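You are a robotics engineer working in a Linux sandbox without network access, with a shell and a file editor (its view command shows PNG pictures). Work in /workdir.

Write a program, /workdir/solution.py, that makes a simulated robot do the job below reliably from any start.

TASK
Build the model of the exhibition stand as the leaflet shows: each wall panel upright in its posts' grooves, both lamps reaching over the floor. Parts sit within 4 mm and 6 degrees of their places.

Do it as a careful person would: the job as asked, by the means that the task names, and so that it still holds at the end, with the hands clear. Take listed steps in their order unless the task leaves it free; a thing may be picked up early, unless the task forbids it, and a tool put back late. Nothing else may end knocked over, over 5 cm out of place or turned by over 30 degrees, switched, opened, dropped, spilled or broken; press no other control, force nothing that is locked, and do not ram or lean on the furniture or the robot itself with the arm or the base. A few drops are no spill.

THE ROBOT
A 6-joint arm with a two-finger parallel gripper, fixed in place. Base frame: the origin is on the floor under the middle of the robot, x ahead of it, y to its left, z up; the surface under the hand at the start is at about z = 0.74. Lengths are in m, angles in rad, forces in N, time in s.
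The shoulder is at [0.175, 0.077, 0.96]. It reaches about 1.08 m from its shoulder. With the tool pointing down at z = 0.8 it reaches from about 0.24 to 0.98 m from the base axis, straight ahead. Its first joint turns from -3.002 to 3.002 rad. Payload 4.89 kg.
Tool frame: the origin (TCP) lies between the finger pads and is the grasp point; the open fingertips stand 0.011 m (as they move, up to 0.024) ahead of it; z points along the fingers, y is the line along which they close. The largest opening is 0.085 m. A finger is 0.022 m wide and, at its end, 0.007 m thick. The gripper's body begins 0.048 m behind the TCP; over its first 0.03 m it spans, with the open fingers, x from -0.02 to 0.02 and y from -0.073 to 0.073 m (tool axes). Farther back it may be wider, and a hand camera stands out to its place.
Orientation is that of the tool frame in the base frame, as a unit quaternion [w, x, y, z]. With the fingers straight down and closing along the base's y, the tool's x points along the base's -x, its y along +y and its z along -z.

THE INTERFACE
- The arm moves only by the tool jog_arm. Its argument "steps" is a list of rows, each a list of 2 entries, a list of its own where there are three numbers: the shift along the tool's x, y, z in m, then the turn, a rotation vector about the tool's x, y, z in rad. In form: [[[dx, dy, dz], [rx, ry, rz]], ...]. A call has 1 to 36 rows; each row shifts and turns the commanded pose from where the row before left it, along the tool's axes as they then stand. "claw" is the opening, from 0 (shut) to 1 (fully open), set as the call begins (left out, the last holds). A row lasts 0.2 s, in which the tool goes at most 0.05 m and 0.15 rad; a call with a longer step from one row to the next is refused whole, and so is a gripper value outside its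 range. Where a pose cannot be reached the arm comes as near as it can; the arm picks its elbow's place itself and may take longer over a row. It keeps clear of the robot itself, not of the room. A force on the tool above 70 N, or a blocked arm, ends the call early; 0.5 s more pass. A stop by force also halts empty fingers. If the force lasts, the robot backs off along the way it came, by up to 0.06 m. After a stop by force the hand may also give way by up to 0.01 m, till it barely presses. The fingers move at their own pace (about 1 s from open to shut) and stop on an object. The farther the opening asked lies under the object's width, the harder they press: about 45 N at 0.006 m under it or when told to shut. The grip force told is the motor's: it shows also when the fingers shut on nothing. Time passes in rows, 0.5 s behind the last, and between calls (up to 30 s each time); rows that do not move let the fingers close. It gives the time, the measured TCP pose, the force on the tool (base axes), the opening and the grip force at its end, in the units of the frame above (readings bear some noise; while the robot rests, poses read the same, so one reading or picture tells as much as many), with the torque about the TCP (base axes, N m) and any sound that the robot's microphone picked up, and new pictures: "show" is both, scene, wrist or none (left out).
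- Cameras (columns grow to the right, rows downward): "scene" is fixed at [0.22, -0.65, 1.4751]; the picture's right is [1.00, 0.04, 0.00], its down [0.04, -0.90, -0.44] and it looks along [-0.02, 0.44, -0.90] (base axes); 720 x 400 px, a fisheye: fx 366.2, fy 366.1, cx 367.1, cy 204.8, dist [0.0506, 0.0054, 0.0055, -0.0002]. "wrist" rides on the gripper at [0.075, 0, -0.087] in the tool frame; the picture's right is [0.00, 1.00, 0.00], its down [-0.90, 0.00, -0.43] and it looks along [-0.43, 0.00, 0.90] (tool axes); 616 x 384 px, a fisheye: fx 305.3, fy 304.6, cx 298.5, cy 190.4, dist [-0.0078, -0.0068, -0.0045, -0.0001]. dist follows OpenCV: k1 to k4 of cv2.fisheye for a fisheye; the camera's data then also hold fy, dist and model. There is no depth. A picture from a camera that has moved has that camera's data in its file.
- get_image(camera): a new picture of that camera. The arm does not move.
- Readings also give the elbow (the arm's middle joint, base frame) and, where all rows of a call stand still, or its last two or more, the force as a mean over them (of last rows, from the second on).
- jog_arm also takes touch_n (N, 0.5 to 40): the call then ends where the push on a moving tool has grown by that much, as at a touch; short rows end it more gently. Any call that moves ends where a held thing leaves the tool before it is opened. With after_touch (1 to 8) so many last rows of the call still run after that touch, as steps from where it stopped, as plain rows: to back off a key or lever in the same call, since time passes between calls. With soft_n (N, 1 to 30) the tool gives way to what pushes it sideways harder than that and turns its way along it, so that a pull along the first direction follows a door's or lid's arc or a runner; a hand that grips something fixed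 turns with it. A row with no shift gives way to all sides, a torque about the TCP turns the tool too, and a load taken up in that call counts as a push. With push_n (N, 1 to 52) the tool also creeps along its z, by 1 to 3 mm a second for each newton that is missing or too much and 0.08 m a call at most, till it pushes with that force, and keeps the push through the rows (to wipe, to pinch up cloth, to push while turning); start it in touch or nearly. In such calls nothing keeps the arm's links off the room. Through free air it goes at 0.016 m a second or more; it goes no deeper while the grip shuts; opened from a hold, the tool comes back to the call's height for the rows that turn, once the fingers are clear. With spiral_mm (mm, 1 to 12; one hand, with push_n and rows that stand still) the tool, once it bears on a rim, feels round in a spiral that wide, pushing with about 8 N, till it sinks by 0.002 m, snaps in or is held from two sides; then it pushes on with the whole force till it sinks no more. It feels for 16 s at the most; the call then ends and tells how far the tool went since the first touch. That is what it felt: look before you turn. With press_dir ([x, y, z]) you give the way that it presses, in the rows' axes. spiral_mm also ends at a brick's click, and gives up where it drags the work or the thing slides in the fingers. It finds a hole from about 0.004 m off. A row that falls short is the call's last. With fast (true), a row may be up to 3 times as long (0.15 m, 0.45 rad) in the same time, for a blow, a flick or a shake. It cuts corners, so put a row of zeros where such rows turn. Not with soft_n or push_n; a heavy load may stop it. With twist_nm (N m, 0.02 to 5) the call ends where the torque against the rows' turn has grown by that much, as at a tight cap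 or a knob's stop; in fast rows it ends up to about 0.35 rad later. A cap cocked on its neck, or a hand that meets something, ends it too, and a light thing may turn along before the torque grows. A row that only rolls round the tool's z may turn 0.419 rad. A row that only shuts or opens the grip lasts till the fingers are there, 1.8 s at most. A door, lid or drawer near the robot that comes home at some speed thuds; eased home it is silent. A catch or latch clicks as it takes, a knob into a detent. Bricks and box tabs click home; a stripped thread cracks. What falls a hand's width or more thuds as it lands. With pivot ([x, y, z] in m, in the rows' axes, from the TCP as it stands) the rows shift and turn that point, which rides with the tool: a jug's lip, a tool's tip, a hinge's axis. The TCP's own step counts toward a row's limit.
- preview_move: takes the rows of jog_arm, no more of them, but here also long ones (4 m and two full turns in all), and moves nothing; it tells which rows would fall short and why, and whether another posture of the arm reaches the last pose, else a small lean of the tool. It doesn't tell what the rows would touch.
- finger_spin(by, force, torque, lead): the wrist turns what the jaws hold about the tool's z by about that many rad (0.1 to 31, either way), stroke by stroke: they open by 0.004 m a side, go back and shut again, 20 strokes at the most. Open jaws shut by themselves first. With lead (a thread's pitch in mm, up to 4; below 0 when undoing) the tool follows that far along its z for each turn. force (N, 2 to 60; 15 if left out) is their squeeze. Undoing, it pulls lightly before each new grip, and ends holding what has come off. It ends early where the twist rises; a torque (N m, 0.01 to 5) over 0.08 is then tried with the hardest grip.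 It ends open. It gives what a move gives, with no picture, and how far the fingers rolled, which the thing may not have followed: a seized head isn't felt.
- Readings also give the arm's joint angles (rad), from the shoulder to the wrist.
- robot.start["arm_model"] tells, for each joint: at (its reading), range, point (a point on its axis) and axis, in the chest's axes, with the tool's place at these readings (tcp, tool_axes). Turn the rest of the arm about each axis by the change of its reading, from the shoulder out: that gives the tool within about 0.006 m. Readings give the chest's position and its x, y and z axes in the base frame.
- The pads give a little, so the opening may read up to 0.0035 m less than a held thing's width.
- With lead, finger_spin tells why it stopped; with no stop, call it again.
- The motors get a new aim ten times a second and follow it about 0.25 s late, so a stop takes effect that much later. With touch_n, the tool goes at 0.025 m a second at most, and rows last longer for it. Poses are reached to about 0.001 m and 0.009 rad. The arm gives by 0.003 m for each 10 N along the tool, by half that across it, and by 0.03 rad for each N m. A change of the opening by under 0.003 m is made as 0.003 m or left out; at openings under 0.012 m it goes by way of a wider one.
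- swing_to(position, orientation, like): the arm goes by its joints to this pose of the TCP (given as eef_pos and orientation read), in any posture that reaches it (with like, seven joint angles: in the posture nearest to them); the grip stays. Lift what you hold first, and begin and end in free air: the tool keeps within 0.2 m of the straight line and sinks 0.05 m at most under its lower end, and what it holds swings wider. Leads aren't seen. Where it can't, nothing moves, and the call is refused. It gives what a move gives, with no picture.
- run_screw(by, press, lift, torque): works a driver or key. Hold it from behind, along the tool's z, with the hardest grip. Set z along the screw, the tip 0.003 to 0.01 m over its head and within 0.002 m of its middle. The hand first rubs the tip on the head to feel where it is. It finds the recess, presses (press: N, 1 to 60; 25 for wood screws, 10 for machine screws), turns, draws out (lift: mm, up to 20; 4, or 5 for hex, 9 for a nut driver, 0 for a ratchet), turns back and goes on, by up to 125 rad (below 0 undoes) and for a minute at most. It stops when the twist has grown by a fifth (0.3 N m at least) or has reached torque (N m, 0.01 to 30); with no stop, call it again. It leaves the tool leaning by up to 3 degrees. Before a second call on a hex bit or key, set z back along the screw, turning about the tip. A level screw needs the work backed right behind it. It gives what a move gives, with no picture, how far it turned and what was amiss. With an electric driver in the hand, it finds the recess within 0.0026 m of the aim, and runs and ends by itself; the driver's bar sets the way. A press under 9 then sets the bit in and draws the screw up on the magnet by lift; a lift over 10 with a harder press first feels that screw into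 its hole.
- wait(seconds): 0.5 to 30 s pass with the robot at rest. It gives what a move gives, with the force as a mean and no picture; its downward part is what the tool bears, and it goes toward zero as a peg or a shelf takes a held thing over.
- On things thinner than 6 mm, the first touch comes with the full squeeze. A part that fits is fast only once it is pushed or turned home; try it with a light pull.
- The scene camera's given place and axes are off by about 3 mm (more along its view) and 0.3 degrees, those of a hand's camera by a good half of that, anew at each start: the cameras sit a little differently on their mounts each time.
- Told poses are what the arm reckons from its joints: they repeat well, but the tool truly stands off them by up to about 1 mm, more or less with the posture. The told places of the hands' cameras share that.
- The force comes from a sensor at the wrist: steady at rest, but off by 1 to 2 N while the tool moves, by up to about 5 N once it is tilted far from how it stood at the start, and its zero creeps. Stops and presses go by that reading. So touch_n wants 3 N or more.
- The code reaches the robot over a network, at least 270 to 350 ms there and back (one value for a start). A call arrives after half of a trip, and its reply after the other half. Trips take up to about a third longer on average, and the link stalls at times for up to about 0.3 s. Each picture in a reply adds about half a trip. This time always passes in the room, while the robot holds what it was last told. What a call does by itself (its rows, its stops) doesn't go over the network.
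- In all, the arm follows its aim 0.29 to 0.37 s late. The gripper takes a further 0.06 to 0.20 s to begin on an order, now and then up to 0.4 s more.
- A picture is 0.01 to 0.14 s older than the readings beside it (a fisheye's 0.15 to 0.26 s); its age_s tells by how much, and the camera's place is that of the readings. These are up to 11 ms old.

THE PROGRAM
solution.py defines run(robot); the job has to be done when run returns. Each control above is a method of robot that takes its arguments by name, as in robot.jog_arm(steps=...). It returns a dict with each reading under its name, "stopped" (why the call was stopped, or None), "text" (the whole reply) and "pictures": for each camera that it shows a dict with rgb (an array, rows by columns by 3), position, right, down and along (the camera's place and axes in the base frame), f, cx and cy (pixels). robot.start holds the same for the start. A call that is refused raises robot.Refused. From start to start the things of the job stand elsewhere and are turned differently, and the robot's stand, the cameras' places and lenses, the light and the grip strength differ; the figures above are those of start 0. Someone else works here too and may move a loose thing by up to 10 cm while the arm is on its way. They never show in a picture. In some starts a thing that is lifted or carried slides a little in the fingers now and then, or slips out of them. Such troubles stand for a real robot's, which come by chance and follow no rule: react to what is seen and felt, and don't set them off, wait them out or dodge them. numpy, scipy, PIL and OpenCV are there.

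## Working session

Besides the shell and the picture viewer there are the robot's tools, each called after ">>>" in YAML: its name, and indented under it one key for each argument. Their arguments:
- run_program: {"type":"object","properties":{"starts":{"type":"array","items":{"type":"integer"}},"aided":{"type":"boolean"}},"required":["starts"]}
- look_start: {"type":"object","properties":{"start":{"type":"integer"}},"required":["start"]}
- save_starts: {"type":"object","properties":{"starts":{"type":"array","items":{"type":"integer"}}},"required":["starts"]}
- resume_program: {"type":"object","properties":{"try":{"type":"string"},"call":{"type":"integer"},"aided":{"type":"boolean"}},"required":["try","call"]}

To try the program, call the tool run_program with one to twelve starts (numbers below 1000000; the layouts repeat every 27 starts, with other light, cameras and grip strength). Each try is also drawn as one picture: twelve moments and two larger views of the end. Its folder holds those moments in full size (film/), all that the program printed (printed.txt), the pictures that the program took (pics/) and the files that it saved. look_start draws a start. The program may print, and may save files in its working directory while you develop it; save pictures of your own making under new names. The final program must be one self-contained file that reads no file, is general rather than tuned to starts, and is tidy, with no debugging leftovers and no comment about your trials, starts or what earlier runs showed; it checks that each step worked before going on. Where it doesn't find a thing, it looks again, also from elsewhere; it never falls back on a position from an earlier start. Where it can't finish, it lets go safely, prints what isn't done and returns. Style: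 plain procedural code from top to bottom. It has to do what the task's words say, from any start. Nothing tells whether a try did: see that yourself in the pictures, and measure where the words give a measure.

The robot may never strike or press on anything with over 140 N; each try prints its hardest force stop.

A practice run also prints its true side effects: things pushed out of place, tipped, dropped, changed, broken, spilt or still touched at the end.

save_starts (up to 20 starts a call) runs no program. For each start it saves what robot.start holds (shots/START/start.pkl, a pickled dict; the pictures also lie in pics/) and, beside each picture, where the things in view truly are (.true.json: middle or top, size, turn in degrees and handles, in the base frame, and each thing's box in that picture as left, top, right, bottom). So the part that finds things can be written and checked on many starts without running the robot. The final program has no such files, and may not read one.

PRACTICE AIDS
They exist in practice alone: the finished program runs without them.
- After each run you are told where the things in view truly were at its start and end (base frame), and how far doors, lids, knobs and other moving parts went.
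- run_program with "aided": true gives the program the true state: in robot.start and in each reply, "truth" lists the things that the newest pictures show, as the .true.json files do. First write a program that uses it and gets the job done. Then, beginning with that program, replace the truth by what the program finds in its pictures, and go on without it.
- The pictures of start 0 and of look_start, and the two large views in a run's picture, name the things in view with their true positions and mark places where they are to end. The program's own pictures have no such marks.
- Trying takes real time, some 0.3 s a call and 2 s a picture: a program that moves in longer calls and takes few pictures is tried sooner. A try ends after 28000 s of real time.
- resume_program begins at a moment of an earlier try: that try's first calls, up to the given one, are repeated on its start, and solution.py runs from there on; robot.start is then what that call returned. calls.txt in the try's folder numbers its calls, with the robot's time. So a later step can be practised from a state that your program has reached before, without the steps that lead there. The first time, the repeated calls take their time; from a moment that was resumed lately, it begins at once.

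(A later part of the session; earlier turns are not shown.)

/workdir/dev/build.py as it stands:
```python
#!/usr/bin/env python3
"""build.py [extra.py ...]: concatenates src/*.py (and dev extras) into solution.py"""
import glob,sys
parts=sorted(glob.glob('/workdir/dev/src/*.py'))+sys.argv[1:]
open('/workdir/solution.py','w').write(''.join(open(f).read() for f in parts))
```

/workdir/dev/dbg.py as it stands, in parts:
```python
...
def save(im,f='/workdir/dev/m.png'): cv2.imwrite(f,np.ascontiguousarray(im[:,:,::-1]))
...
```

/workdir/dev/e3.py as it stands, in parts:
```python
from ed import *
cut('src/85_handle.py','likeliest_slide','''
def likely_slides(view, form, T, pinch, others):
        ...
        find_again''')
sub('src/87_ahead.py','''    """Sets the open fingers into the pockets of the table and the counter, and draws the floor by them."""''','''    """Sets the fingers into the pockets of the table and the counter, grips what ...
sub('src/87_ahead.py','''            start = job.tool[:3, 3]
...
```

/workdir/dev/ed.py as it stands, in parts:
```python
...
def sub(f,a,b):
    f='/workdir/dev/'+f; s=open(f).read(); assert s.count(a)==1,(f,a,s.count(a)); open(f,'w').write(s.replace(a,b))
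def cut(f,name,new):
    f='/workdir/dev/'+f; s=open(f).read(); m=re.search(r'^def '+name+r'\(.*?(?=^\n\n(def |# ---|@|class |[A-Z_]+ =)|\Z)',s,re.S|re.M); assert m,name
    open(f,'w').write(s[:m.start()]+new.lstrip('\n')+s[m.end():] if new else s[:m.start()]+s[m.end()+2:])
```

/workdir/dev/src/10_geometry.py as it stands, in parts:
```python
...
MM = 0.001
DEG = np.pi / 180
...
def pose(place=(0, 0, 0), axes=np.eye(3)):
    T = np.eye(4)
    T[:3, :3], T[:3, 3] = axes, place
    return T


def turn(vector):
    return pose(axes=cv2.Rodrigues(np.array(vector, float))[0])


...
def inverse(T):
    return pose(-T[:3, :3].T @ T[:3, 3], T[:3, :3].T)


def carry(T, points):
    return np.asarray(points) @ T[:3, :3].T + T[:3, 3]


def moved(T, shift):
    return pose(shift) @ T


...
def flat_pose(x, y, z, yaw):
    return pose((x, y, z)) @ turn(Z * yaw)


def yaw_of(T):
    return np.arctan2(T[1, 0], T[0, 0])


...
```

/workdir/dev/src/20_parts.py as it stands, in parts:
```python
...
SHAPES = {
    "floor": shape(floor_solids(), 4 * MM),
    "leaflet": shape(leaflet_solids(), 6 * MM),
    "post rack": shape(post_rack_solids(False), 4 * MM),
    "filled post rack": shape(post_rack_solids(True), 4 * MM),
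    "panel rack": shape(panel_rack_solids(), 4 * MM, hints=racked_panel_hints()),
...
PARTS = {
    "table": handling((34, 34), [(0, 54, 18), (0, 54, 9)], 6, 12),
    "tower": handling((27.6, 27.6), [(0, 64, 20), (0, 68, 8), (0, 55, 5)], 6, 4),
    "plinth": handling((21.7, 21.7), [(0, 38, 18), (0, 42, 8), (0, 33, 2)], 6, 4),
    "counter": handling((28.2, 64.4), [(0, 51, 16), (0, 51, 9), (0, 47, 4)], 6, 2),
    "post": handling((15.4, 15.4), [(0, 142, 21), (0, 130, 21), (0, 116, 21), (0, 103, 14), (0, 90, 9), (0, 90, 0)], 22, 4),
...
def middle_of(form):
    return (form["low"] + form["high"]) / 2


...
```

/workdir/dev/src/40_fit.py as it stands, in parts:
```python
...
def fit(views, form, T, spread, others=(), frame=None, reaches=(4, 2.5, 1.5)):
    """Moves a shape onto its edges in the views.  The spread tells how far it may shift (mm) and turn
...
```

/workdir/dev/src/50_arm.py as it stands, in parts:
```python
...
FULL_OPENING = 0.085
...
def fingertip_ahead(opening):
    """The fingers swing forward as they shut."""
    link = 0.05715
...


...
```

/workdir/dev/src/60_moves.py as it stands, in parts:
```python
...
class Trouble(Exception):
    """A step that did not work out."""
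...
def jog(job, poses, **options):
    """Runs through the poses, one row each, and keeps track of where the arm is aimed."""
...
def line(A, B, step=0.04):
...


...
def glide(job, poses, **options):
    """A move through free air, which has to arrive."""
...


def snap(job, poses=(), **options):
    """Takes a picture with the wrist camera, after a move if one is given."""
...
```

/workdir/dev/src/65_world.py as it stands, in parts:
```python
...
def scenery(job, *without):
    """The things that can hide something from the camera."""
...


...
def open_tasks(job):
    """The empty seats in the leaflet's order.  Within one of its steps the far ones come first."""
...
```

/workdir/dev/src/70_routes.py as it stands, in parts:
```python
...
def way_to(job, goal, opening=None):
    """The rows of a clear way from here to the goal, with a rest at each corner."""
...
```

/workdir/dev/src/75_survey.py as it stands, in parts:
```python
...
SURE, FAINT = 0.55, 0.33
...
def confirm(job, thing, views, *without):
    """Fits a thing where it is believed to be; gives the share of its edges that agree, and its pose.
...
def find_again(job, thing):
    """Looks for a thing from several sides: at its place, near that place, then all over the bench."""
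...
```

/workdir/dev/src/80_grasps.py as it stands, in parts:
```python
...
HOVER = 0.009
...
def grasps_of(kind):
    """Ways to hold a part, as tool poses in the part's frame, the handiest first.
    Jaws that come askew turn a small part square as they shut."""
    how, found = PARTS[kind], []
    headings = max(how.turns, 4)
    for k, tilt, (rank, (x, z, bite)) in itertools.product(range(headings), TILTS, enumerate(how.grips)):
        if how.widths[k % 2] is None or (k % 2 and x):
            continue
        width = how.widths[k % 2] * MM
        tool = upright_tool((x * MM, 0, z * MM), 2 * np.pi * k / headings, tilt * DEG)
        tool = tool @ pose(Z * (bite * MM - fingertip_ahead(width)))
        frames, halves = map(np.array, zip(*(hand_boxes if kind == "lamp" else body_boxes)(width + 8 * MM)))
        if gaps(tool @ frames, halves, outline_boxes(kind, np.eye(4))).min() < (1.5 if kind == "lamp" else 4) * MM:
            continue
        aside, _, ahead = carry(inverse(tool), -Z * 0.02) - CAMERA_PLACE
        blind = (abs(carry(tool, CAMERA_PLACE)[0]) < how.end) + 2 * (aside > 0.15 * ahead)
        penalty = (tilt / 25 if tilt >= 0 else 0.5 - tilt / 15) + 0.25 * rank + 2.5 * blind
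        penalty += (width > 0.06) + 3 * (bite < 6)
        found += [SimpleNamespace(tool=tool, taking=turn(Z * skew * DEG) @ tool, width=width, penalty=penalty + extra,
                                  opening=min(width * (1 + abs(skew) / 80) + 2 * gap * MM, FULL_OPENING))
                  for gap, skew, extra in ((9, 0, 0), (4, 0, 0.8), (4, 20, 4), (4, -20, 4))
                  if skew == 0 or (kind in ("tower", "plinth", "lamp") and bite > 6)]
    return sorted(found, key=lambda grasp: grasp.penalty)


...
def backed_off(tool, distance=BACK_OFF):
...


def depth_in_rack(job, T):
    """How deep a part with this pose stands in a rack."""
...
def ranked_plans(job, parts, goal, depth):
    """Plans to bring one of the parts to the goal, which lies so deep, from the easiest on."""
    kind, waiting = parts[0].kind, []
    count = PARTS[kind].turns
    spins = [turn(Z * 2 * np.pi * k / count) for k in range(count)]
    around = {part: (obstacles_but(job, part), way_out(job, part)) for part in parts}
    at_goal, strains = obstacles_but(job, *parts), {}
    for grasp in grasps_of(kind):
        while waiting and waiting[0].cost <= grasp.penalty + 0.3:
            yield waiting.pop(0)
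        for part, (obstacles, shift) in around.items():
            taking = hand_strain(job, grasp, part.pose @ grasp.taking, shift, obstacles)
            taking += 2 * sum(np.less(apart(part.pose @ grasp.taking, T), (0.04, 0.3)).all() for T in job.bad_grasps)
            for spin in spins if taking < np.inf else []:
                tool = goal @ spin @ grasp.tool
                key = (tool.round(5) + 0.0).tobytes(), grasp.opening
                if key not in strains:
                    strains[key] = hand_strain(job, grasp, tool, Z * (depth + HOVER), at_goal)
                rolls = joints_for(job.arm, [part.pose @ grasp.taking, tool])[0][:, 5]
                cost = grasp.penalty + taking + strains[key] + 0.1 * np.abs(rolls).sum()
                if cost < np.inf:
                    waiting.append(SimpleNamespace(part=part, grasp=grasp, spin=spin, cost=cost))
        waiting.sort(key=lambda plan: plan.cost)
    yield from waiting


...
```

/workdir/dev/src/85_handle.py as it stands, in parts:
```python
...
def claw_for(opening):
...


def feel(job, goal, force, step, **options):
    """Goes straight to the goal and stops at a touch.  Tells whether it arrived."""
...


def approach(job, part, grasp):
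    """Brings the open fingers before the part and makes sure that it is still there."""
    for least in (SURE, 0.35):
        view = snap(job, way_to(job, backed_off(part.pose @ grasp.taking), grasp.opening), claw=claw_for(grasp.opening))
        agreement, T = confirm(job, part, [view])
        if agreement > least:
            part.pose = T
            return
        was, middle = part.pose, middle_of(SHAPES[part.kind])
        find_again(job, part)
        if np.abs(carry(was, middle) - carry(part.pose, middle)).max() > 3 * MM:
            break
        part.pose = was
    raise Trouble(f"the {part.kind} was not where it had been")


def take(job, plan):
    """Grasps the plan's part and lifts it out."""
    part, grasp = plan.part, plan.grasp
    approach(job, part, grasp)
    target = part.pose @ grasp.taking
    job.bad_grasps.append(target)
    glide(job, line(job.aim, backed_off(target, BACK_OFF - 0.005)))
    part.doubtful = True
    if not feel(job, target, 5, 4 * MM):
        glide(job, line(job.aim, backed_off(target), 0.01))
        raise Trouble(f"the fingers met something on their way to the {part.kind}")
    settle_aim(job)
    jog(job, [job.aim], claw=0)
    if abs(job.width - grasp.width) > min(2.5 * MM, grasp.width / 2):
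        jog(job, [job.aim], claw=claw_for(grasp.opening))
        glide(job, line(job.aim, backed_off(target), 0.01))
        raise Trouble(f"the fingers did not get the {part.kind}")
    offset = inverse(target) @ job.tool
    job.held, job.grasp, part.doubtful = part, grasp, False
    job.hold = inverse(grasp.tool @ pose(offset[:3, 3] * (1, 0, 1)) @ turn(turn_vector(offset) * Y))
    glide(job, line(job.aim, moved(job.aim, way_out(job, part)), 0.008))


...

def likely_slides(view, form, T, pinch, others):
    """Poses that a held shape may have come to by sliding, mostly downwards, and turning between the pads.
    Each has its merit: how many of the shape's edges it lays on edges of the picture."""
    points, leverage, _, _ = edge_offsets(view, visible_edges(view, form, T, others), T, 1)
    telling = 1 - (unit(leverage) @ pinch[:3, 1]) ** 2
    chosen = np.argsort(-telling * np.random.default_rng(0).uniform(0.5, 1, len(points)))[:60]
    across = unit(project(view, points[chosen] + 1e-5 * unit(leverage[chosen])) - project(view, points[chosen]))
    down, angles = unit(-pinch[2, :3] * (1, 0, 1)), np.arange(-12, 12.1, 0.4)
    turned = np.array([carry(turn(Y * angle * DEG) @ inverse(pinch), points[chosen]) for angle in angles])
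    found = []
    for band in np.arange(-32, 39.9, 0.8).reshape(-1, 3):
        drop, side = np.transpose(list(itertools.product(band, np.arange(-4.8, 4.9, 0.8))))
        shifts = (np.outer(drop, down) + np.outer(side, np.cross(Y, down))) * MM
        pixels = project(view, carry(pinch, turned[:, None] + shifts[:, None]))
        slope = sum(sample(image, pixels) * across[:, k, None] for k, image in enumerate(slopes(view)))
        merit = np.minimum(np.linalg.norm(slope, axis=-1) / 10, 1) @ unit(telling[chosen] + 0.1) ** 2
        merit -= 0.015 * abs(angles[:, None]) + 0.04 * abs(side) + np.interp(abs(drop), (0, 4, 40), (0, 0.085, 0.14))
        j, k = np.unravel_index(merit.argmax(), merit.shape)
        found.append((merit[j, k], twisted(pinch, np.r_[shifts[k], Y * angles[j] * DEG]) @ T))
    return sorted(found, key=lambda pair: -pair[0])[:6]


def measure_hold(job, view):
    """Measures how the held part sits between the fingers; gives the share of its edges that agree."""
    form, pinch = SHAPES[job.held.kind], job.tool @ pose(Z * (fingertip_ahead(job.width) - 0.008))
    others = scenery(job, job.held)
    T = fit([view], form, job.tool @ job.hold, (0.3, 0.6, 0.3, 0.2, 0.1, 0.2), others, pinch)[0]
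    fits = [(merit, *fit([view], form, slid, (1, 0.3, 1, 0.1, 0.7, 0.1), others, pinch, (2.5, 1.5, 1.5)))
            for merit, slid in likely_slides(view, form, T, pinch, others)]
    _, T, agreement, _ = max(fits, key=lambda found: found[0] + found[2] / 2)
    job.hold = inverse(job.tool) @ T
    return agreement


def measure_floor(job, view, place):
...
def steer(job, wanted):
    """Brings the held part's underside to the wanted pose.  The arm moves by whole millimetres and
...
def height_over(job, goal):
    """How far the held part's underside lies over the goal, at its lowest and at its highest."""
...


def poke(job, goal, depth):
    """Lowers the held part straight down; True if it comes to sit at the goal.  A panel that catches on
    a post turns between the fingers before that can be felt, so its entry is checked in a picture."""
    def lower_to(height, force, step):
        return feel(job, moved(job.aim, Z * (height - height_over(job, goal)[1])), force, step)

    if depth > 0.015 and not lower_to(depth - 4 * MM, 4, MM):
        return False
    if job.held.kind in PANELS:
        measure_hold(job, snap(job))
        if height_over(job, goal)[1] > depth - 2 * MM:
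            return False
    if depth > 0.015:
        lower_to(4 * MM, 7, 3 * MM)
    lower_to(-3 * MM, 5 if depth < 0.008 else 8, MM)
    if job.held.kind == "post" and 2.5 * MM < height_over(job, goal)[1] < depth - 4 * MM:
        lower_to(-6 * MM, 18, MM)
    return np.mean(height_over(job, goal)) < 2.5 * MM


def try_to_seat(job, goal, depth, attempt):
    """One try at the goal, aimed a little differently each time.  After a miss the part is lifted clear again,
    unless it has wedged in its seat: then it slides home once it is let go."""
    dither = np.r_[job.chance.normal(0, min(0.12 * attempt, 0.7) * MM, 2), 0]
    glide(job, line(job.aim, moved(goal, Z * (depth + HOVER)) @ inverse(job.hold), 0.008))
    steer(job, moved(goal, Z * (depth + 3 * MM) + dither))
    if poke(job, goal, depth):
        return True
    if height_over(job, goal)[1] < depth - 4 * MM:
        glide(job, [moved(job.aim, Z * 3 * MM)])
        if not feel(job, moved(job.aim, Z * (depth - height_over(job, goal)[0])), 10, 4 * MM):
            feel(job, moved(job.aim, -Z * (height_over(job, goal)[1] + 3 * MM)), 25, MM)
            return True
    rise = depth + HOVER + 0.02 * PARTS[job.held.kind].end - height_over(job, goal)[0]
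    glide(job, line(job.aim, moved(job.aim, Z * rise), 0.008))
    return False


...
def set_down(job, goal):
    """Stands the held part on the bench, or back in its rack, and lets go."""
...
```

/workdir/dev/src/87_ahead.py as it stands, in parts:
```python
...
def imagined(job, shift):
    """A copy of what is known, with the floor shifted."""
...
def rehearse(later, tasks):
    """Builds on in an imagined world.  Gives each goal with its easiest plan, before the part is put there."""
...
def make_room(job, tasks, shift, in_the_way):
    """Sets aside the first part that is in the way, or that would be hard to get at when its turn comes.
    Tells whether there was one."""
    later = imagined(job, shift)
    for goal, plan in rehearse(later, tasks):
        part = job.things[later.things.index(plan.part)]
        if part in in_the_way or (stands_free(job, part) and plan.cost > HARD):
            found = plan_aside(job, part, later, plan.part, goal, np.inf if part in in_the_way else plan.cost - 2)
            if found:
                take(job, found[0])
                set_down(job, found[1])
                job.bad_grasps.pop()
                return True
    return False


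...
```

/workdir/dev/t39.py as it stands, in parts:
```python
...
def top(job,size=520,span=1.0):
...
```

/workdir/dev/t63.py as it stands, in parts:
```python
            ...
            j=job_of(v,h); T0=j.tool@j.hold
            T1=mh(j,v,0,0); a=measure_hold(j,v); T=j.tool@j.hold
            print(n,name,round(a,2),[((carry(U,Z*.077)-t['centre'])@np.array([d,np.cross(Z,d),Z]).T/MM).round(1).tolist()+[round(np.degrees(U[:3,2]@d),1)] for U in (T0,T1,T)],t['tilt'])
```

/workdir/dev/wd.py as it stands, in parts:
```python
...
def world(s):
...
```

```bash
cd /workdir/runs; for k in table tower plinth counter post "teal panel" "white panel" "orange panel" "purple panel" lamp beam; do echo "$k: $(cat 02[0-5]_*/log.txt | grep -c "POKE $k True") ok, $(cat 02[0-5]_*/log.txt | grep -c "POKE $k False") miss"; done; for f in 02[0-5]_*/log.txt; do if grep -q "POKE beam False" $f; then echo $f; grep -A60 "plan beam" $f | tail -24 | cut -c1-150; fi; done | head -70
```

```text
table: 10 ok, 4 miss
tower: 11 ok, 23 miss
plinth: 10 ok, 0 miss
counter: 9 ok, 1 miss
post: 48 ok, 20 miss
teal panel: 7 ok, 0 miss
white panel: 7 ok, 0 miss
orange panel: 7 ok, 0 miss
purple panel: 7 ok, 0 miss
lamp: 17 ok, 0 miss
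beam: 10 ok, 0 miss
```

```bash
cd /workdir/runs; grep -c "POKE tower False" 02[0-5]_*/log.txt | grep -v ":0"; grep -c "POKE post False" 02[0-5]_*/log.txt | grep -v ":0"; grep -c "POKE table False" 02[0-5]_*/log.txt | grep -v ":0"; for r in 025_start275 025_start294 025_start295 025_start296 025_start276; do grep -E "POKE .* False" $r/log.txt | cut -c1-120; done
```

```text
023_start245/log.txt:23
023_start245/log.txt:8
023_start259/log.txt:2
025_start275/log.txt:1
025_start283/log.txt:3
025_start294/log.txt:4
025_start295/log.txt:2
025_start276/log.txt:1
025_start283/log.txt:3
[159]   POKE post False [ 1.21  0.38 21.65] [ 0.81 -0.45  0.16] [0.3, 0.1, 0.4]
[103]   POKE post False [-0.63  0.06  3.02] [-0.83 -0.02 -0.02] [-3.0, -4.4, 15.4]
[171]   POKE post False [ 0.32  0.33 20.22] [ 0.3   0.2  -0.05] [-0.1, -0.7, -0.4]
[198]   POKE post False [ 0.89 -0.28 21.37] [-0.52  0.02  0.03] [-0.5, -0.3, 1.0]
[206]   POKE post False [-0.97  0.04 19.81] [-0.23 -0.62 -0.  ] [-0.2, -0.2, -0.7]
[166]   POKE post False [-0.53  0.31 20.75] [ 0.83 -0.49  0.07] [0.2, -1.0, -1.0]
[208]   POKE post False [-0.05 -0.19 20.37] [-0.45  0.07  0.14] [0.2, -1.1, -0.5]
[165]   POKE table False [ 0.59 -0.36  3.88] [-0.21 -0.14 -0.01] [-0.2, 0.7, -0.7]
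```

```bash
cd /workdir/dev; cp -r src src_bak_025; cat > e1.py <<'E'
from ed import *
H='src/85_handle.py'
cut(H,'approach','''
def approach(job, part, grasp):
    """Brings the open fingers before the part and makes sure that it is still there.
    One picture tells little of a post's distance, so that is left as its rack gives it."""
    for least in (SURE, 0.35):
        view = snap(job, way_to(job, backed_off(part.pose @ grasp.taking), grasp.opening), claw=claw_for(grasp.opening))
        agreement, T = confirm(job, part, [view])
        if part.kind == "post" and depth_in_rack(job, part.pose):
            T = moved(part.pose, job.tool[:3, 1] * ((T - part.pose)[:3, 3] @ job.tool[:3, 1]))
        if agreement > least:
            part.pose = T
            return
        was, middle = part.pose, middle_of(SHAPES[part.kind])
        find_again(job, part)
        if np.abs(carry(was, middle) - carry(part.pose, middle)).max() > 3 * MM:
            break
        part.pose = was
    raise Trouble(f"the {part.kind} was not where it had been")
''')
sub(H,'''    if abs(job.width - grasp.width) > min(2.5 * MM, grasp.width / 2):
''','''    play = min(2.5 * MM, grasp.width / 2)
    if not grasp.width - play < job.width < grasp.span + play:
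''')
sub(H,'''    job.hold = inverse(grasp.tool @ pose(''','''    tool = grasp.taking if job.width > (grasp.width + grasp.span) / 2 else grasp.tool
    job.hold = inverse(tool @ pose(''')
sub(H,'def likely_slides(view, form, T, pinch, others):','def likely_slides(view, form, T, pinch, others, swing):')
sub(H,'merit -= 0.015 * abs(angles[:, None])','merit -= 0.01 / swing * abs(angles[:, None])')
cut(H,'measure_hold','''
def measure_hold(job, view):
    """Measures how the held part sits between the fingers.  Long parts swing there more readily than others."""
    form, pinch = SHAPES[job.held.kind], job.tool @ pose(Z * (fingertip_ahead(job.width) - 0.008))
    others, swing = scenery(job, job.held), 0.7 if PARTS[job.held.kind].end else 0.25
    T = fit([view], form, job.tool @ job.hold, (0.3, 0.6, 0.3, 0.2, 0.1, 0.2), others, pinch)[0]
    fits = [(merit, *fit([view], form, slid, (1, 0.3, 1, 0.1, swing, 0.1), others, pinch, (2.5, 1.5, 1.5)))
            for merit, slid in likely_slides(view, form, T, pinch, others, swing)]
    _, T, agreement, _ = max(fits, key=lambda found: found[0] + found[2] / 2)
    job.hold = inverse(job.tool) @ T
    return agreement
''')
sub(H,'lower_to(-3 * MM, 5 if depth < 0.008 else 8, MM)','lower_to(-0.02, 5 if depth < 0.008 else 8, MM)')
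sub(H,'''    if job.held.kind == "post" and 2.5 * MM < height_over(job, goal)[1] < depth - 4 * MM:
        lower_to(-6 * MM, 18, MM)
    return np.mean(height_over(job, goal)) < 2.5 * MM
''','''    if job.held.kind == "post" and 2.5 * MM < height_over(job, goal)[1] < depth - 4 * MM:
        lower_to(-6 * MM, 18, MM)
    return np.mean(height_over(job, goal)) < np.clip(depth / 4, 2.5 * MM, 5 * MM)
''')
cut(H,'try_to_seat','''
def comes_free(job, rise, unloaded):
    """Draws the held part up bit by bit; False as soon as it sticks."""
    for T in line(job.aim, moved(job.aim, Z * rise), 2 * MM):
        jog(job, [T])
        if job.reply["contact_force"][2] < unloaded - 4.5:
            return False
    return True


def try_to_seat(job, goal, depth, attempt):
    """One try at the goal, aimed a little differently each time.  After a miss the part is lifted clear again,
    unless it has wedged in its seat: then it is pushed on, and slides home once it is let go."""
    dither = np.r_[job.chance.normal(0, min(0.12 * attempt, 0.7) * MM, 2), 0]
    glide(job, line(job.aim, moved(goal, Z * (depth + HOVER)) @ inverse(job.hold), 0.008))
    steer(job, moved(goal, Z * (depth + 3 * MM) + dither))
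    unloaded = job.reply["contact_force"][2]
    if poke(job, goal, depth):
        return True
    lowest, highest = height_over(job, goal)
    if highest < depth - 4 * MM and not (depth > 0.015 and comes_free(job, depth - lowest + 2 * MM, unloaded)):
        feel(job, moved(job.aim, -Z * (height_over(job, goal)[1] + 6 * MM)), 25, MM)
        return True
    rise = depth + HOVER + 0.02 * PARTS[job.held.kind].end - height_over(job, goal)[0]
    glide(job, line(job.aim, moved(job.aim, Z * rise), 0.008))
    return False
''')
G='src/80_grasps.py'
sub(G,'''    Jaws that come askew turn a small part square as they shut."""''','''    Jaws that come askew turn a small part square as they shut, or else span it by its corners."""''')
sub(G,'''        found += [SimpleNamespace(tool=tool, taking=turn(Z * skew * DEG) @ tool, width=width, penalty=penalty + extra,
                                  opening=min(width * (1 + abs(skew) / 80) + 2 * gap * MM, FULL_OPENING))
                  for gap, skew, extra in ((9, 0, 0), (4, 0, 0.8), (4, 20, 4), (4, -20, 4))
                  if skew == 0 or (kind in ("tower", "plinth", "lamp") and bite > 6)]
''','''        for gap, skew, extra in ((9, 0, 0), (4, 0, 0.8), (4, 20, 4), (4, -20, 4)):
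            span = width * (1 + abs(skew) / 72)
            if skew == 0 or (kind in ("tower", "plinth", "lamp") and bite > 6):
                found.append(SimpleNamespace(tool=tool, taking=turn(Z * skew * DEG) @ tool, width=width, span=span,
                                             opening=min(span + 2 * gap * MM, FULL_OPENING), penalty=penalty + extra))
''')
sub(G,'''    for grasp in grasps_of(kind):
        while waiting''','''    for grasp in (grasp for grasp in grasps_of(kind) if depth == 0 or grasp.span == grasp.width):
        while waiting''')
sub(G,'''which lies so deep, from the easiest on."""''','''which lies so deep, from the easiest on.
    A grasp that is askew serves only to stand a part on the bench."""''')
A='src/87_ahead.py'
sub(A,'''                take(job, found[0])
                set_down(job, found[1])
''','''                plan, spot = found
                take(job, plan)
                set_down(job, flat_pose(*spot[:3, 3], yaw_of(spot @ plan.grasp.tool @ job.hold)))
''')
E
python3 e1.py; OMP_NUM_THREADS=1 python3 t63.py; cat t38.py; cat wd.py | head -70
```

```text
108 old 0.55 [[-4.0, -0.3, -0.5, np.float64(-0.0)], [-3.9, -0.2, -0.5, np.float64(-0.0)], [-3.1, -0.2, 1.9, np.float64(-0.0)]] 0
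108 fixed 0.62 [[-0.9, -0.3, -0.5, np.float64(-0.0)], [-0.9, -0.2, -0.5, np.float64(-0.0)], [-0.6, -0.2, 0.0, np.float64(-0.4)]] 0
114 old 0.55 [[-3.7, -0.6, -0.4, np.float64(2.0)], [-3.4, -0.6, -0.1, np.float64(1.9)], [-2.7, -0.6, -0.1, np.float64(1.5)]] 2
114 fixed 0.55 [[-0.6, -0.6, -0.5, np.float64(2.0)], [-0.5, -0.6, -0.5, np.float64(2.0)], [-0.2, -0.6, 0.1, np.float64(1.6)]] 2
120 old 0.57 [[-4.1, -0.2, -0.3, np.float64(2.0)], [-3.9, -0.0, -0.2, np.float64(2.0)], [-3.1, -0.0, 2.1, np.float64(1.9)]] 2
120 fixed 0.62 [[-1.0, -0.2, -0.4, np.float64(2.0)], [-1.0, -0.1, -0.4, np.float64(2.0)], [-0.9, -0.1, 0.6, np.float64(2.0)]] 2
from wd import *
from t39 import top
ims=[]
for s in map(int,sys.argv[2:]):
    job=world(s); job.hook=lambda job:ims.append(top(job))
    print(s,dry(job),flush=True)
if ims: save(tile(ims,3),sys.argv[1])
from dbg import *
import dbg,time
dbg.robot_allows=lambda *a:True
def world(s):
    th,arm,level,gain=pickle.load(open(f'/workdir/dev/cache/world_{s}.pkl','rb'))
    job=SimpleNamespace(arm=arm,level=level,held=None,things=[Thing(k,T) for k,T in th],gain=gain,chance=np.random.default_rng(0),bad_grasps=[],floor_drawn=False,bench=pickle.load(open(f'/workdir/dev/cache/bench_{s}.pkl','rb')))
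    job.floor=job.things[0]
    b=bearing_of(job,job.floor.pose[:3,3])[1]
    job.aim=job.tool=upright_tool(polar(job,0.5,b,1.15),b); job.width=.085
    return job
import os
LAY=[s for s in range(27) if os.path.exists(f'/workdir/dev/cache/world_{s}.pkl')]
def tilt_of(g): return round(float(np.arcsin(np.clip(g.tool[2,0],-1,1))/DEG))

LOG=[]
def _take(job,plan): job.held=plan.part; job.plan=plan; job.bad_grasps.append(np.eye(4))
def _set_down(job,goal):
    LOG.append(f'ASIDE:{job.held.kind[:4]}{job.plan.cost:.1f}'); job.held.pose=goal; job.held=None
def _build_in(job,plan,place):
    if plan.cost>3: LOG.append(f'{plan.part.kind[:3]}{plan.cost:.1f}/{tilt_of(plan.grasp)}')
    plan.part.seat=place@plan.spin; settle_parts(job)
def _draw(job,shift):
    c,g=min(hook_grips(job,shift),key=lambda p:p[0]); left=[t.kind for t in in_floors_way(job,shift)]
    LOG.append(f'DRAW{np.linalg.norm(shift)*1e3:.0f}({c:.1f}){left or ""}'); set_floor(job,moved(job.floor.pose,shift)); job.floor_drawn=True
    if hasattr(job,'hook'): job.hook(job)
dbg.take,dbg.set_down,dbg.build_in,dbg.draw_floor=_take,_set_down,_build_in,_draw
def dry(job):
    LOG.clear(); t=time.time()
    for k in range(35):
        if not open_tasks(job): break
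        try: do_next(job)
        except Trouble as e: LOG.append('TROUBLE '+str(e)); break
    return ' '.join(LOG)+f' left {len(open_tasks(job))} {time.time()-t:.0f}s'
```

```bash
cd /workdir/dev; sed -i 's/def _take(job,plan): job.held=plan.part;/def _take(job,plan): job.hold=inverse(plan.grasp.tool); job.held=plan.part;/' wd.py; export OMP_NUM_THREADS=1; (timeout 570 python3 t38.py /tmp/a.png 0 2 4 6 8 10 12 14 16 18 20 22 > /tmp/d0.txt 2>&1 &  timeout 570 python3 t38.py /tmp/b.png 1 3 5 7 9 11 13 15 17 19 21 23 > /tmp/d1.txt 2>&1; wait); cat /tmp/d0.txt /tmp/d1.txt | sort -n
```

```text
0 bea3.6/0 left 0 26s
1 ASIDE:lamp5.7 left 0 43s
2 ASIDE:lamp8.9 ASIDE:beam0.9 DRAW44(0.0) left 0 138s
3 lam3.3/0 left 0 37s
4 pli3.2/-30 left 0 26s
5 ASIDE:beam1.0 DRAW44(0.0) lam3.1/-15 left 0 84s
6 ASIDE:plin0.2 ASIDE:towe5.3 ASIDE:tabl0.1 DRAW44(0.0) left 0 122s
7 ASIDE:lamp0.4 left 0 31s
8  left 0 22s
9  left 0 26s
10  left 0 23s
11 cou4.1/15 left 0 23s
12 ASIDE:lamp6.0 lam3.4/-5 left 0 35s
13 pos3.9/-60 left 0 39s
14 ASIDE:lamp4.7 tow4.1/-5 lam3.5/-15 left 0 32s
15  left 0 22s
16 ASIDE:post1.7 left 0 30s
17 ASIDE:lamp7.1 ASIDE:beam0.9 DRAW44(0.0) tea4.0/-20 pur7.1/30 left 0 138s
18 lam3.5/0 left 0 29s
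19 lam3.4/-20 left 0 22s
20  left 0 24s
21 ASIDE:lamp9.0 left 0 37s
22  left 0 32s
23  left 0 20s
```

```bash
cd /workdir/dev; export OMP_NUM_THREADS=1; cat t39.py | head -30; cat > t64.py <<'E'
from wd import *
from t39 import top
job=world(16)
save(top(job))
tasks=open_tasks(job)
later=imagined(job,np.zeros(3))
for goal,plan in rehearse(later,tasks): print(plan.part.kind,round(plan.cost,1))
E
python3 t64.py
```

```text
from wd import *
def top(job,size=520,span=1.0):
    b=bearing_of(job,job.floor.pose[:3,3]); F=flat_pose(*polar(job,b[0]-.05,b[1],0),b[1]); im=np.full((size*3//4,size,3),255,np.uint8)
    for t in job.things:
        for T,h in outline_boxes(t.kind,t.pose):
            c=carry(inverse(F)@T,np.array(list(itertools.product(*[(-a,a) for a in h]))))
            p=np.c_[size/2-c[:,1]/span*size,size*3/8-c[:,0]/span*size].astype(np.int32)
            cv2.polylines(im,[cv2.convexHull(p)],True,(0,0,0) if t.kind not in PARTS else (200,0,0),1)
        if t.kind in LOOSE: cv2.putText(im,t.kind[:3],tuple(map(int,p.max(0))),0,.4,(0,0,255))
    return im
if __name__=='__main__':
    ims=[]
    for s in map(int,sys.argv[1:]):
        im=top(world(s)); cv2.putText(im,str(s),(5,20),0,.7,(0,0,0)); ims.append(im)
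    save(tile(ims,3))
counter inf
table 0.1
tower 0.2
plinth 0.1
post 1.9
post 0.3
post 1.8
post 0.2
post 0.3
post 0.2
orange panel 0.2
white panel 0.2
teal panel 0.5
purple panel 0.5
lamp 1.8
lamp 2.0
beam 1.0
```

View /workdir/dev/m.png

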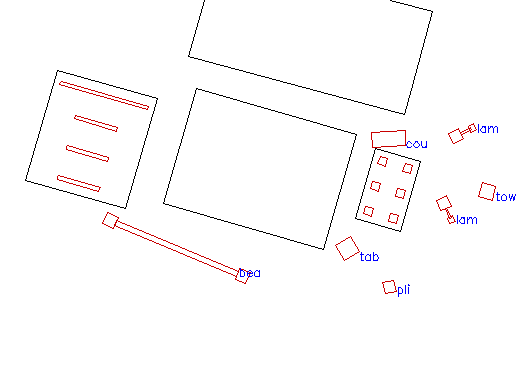

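```bash
cd /workdir/dev; python3 build.py x_log.py; cat lg.py
```

```text
"""summary of dev logs: python3 lg.py 025"""
import glob,re,sys,numpy as np
for f in sorted(glob.glob(f'/workdir/runs/{sys.argv[1]}*/log.txt')):
    L=open(f).read().split('\n'); o=[]; kind=''; miss=0; first=False; took=0
    for l in L:
        n=l.split(']')[0][1:]
        m=re.search(r'plan (\w+)( panel)? ([\d.]+)',l)
        if m:
            kind=m.group(1); first=True; miss=0; took+=1
            if float(m.group(3))>5: o.append(f'{n}:{kind}cost{m.group(3)}')
        if 'POKE' in l:
            if 'False' in l: miss+=1
            elif miss>1: o.append(f'{n}:{kind}miss{miss}')
        m=re.search(r'hold ([\d.]+) \[([^\]]*)\] \[([^\]]*)\]',l)
        if m:
            a=float(m.group(1)); t=np.array(m.group(2).split(),float); r=np.array(m.group(3).split(),float)
            if a<0.45 or (first and (abs(t[2])>2.5 or abs(r[1])>2)): o.append(f'{n}:{kind}hold{a}/{t[2]:.0f}/{r[1]:.0f}')
            first=False
        m=re.search(r'confirm (\w+)( panel)? (\d+) ([\d.]+)',l)
        if m and float(m.group(4))<0.55: o.append(f'{n}:conf-{m.group(1)}{m.group(3)}/{m.group(4)}')
        if 'floor False' in l: o.append(f'{n}:floorFalse')
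        if 'SET_DOWN' in l: o.append(f'{n}:aside-{kind}')
        if 'DRAW' in l: o.append(f'{n}:DRAW')
        if 'TROUBLE in do_next' in l or 'TROUBLE in s' in l or 'TROUBLE in wi' in l: o.append(f'{n}:T({l.split("TROUBLE in ")[1].split(" ",1)[1][:45]})')
        if 'SOUND' in l: o.append(f'{n}:'+l.split('heard')[-1][:12])
        if 'STOPPED' in l: o.append(f'{n}:STOP({l.split("STOPPED")[1][:60]})')
    print(f.split('/')[3],L[-2][-16:],'takes',took,'|',' '.join(o)[:int(sys.argv[2]) if len(sys.argv)>2 else 700])
```

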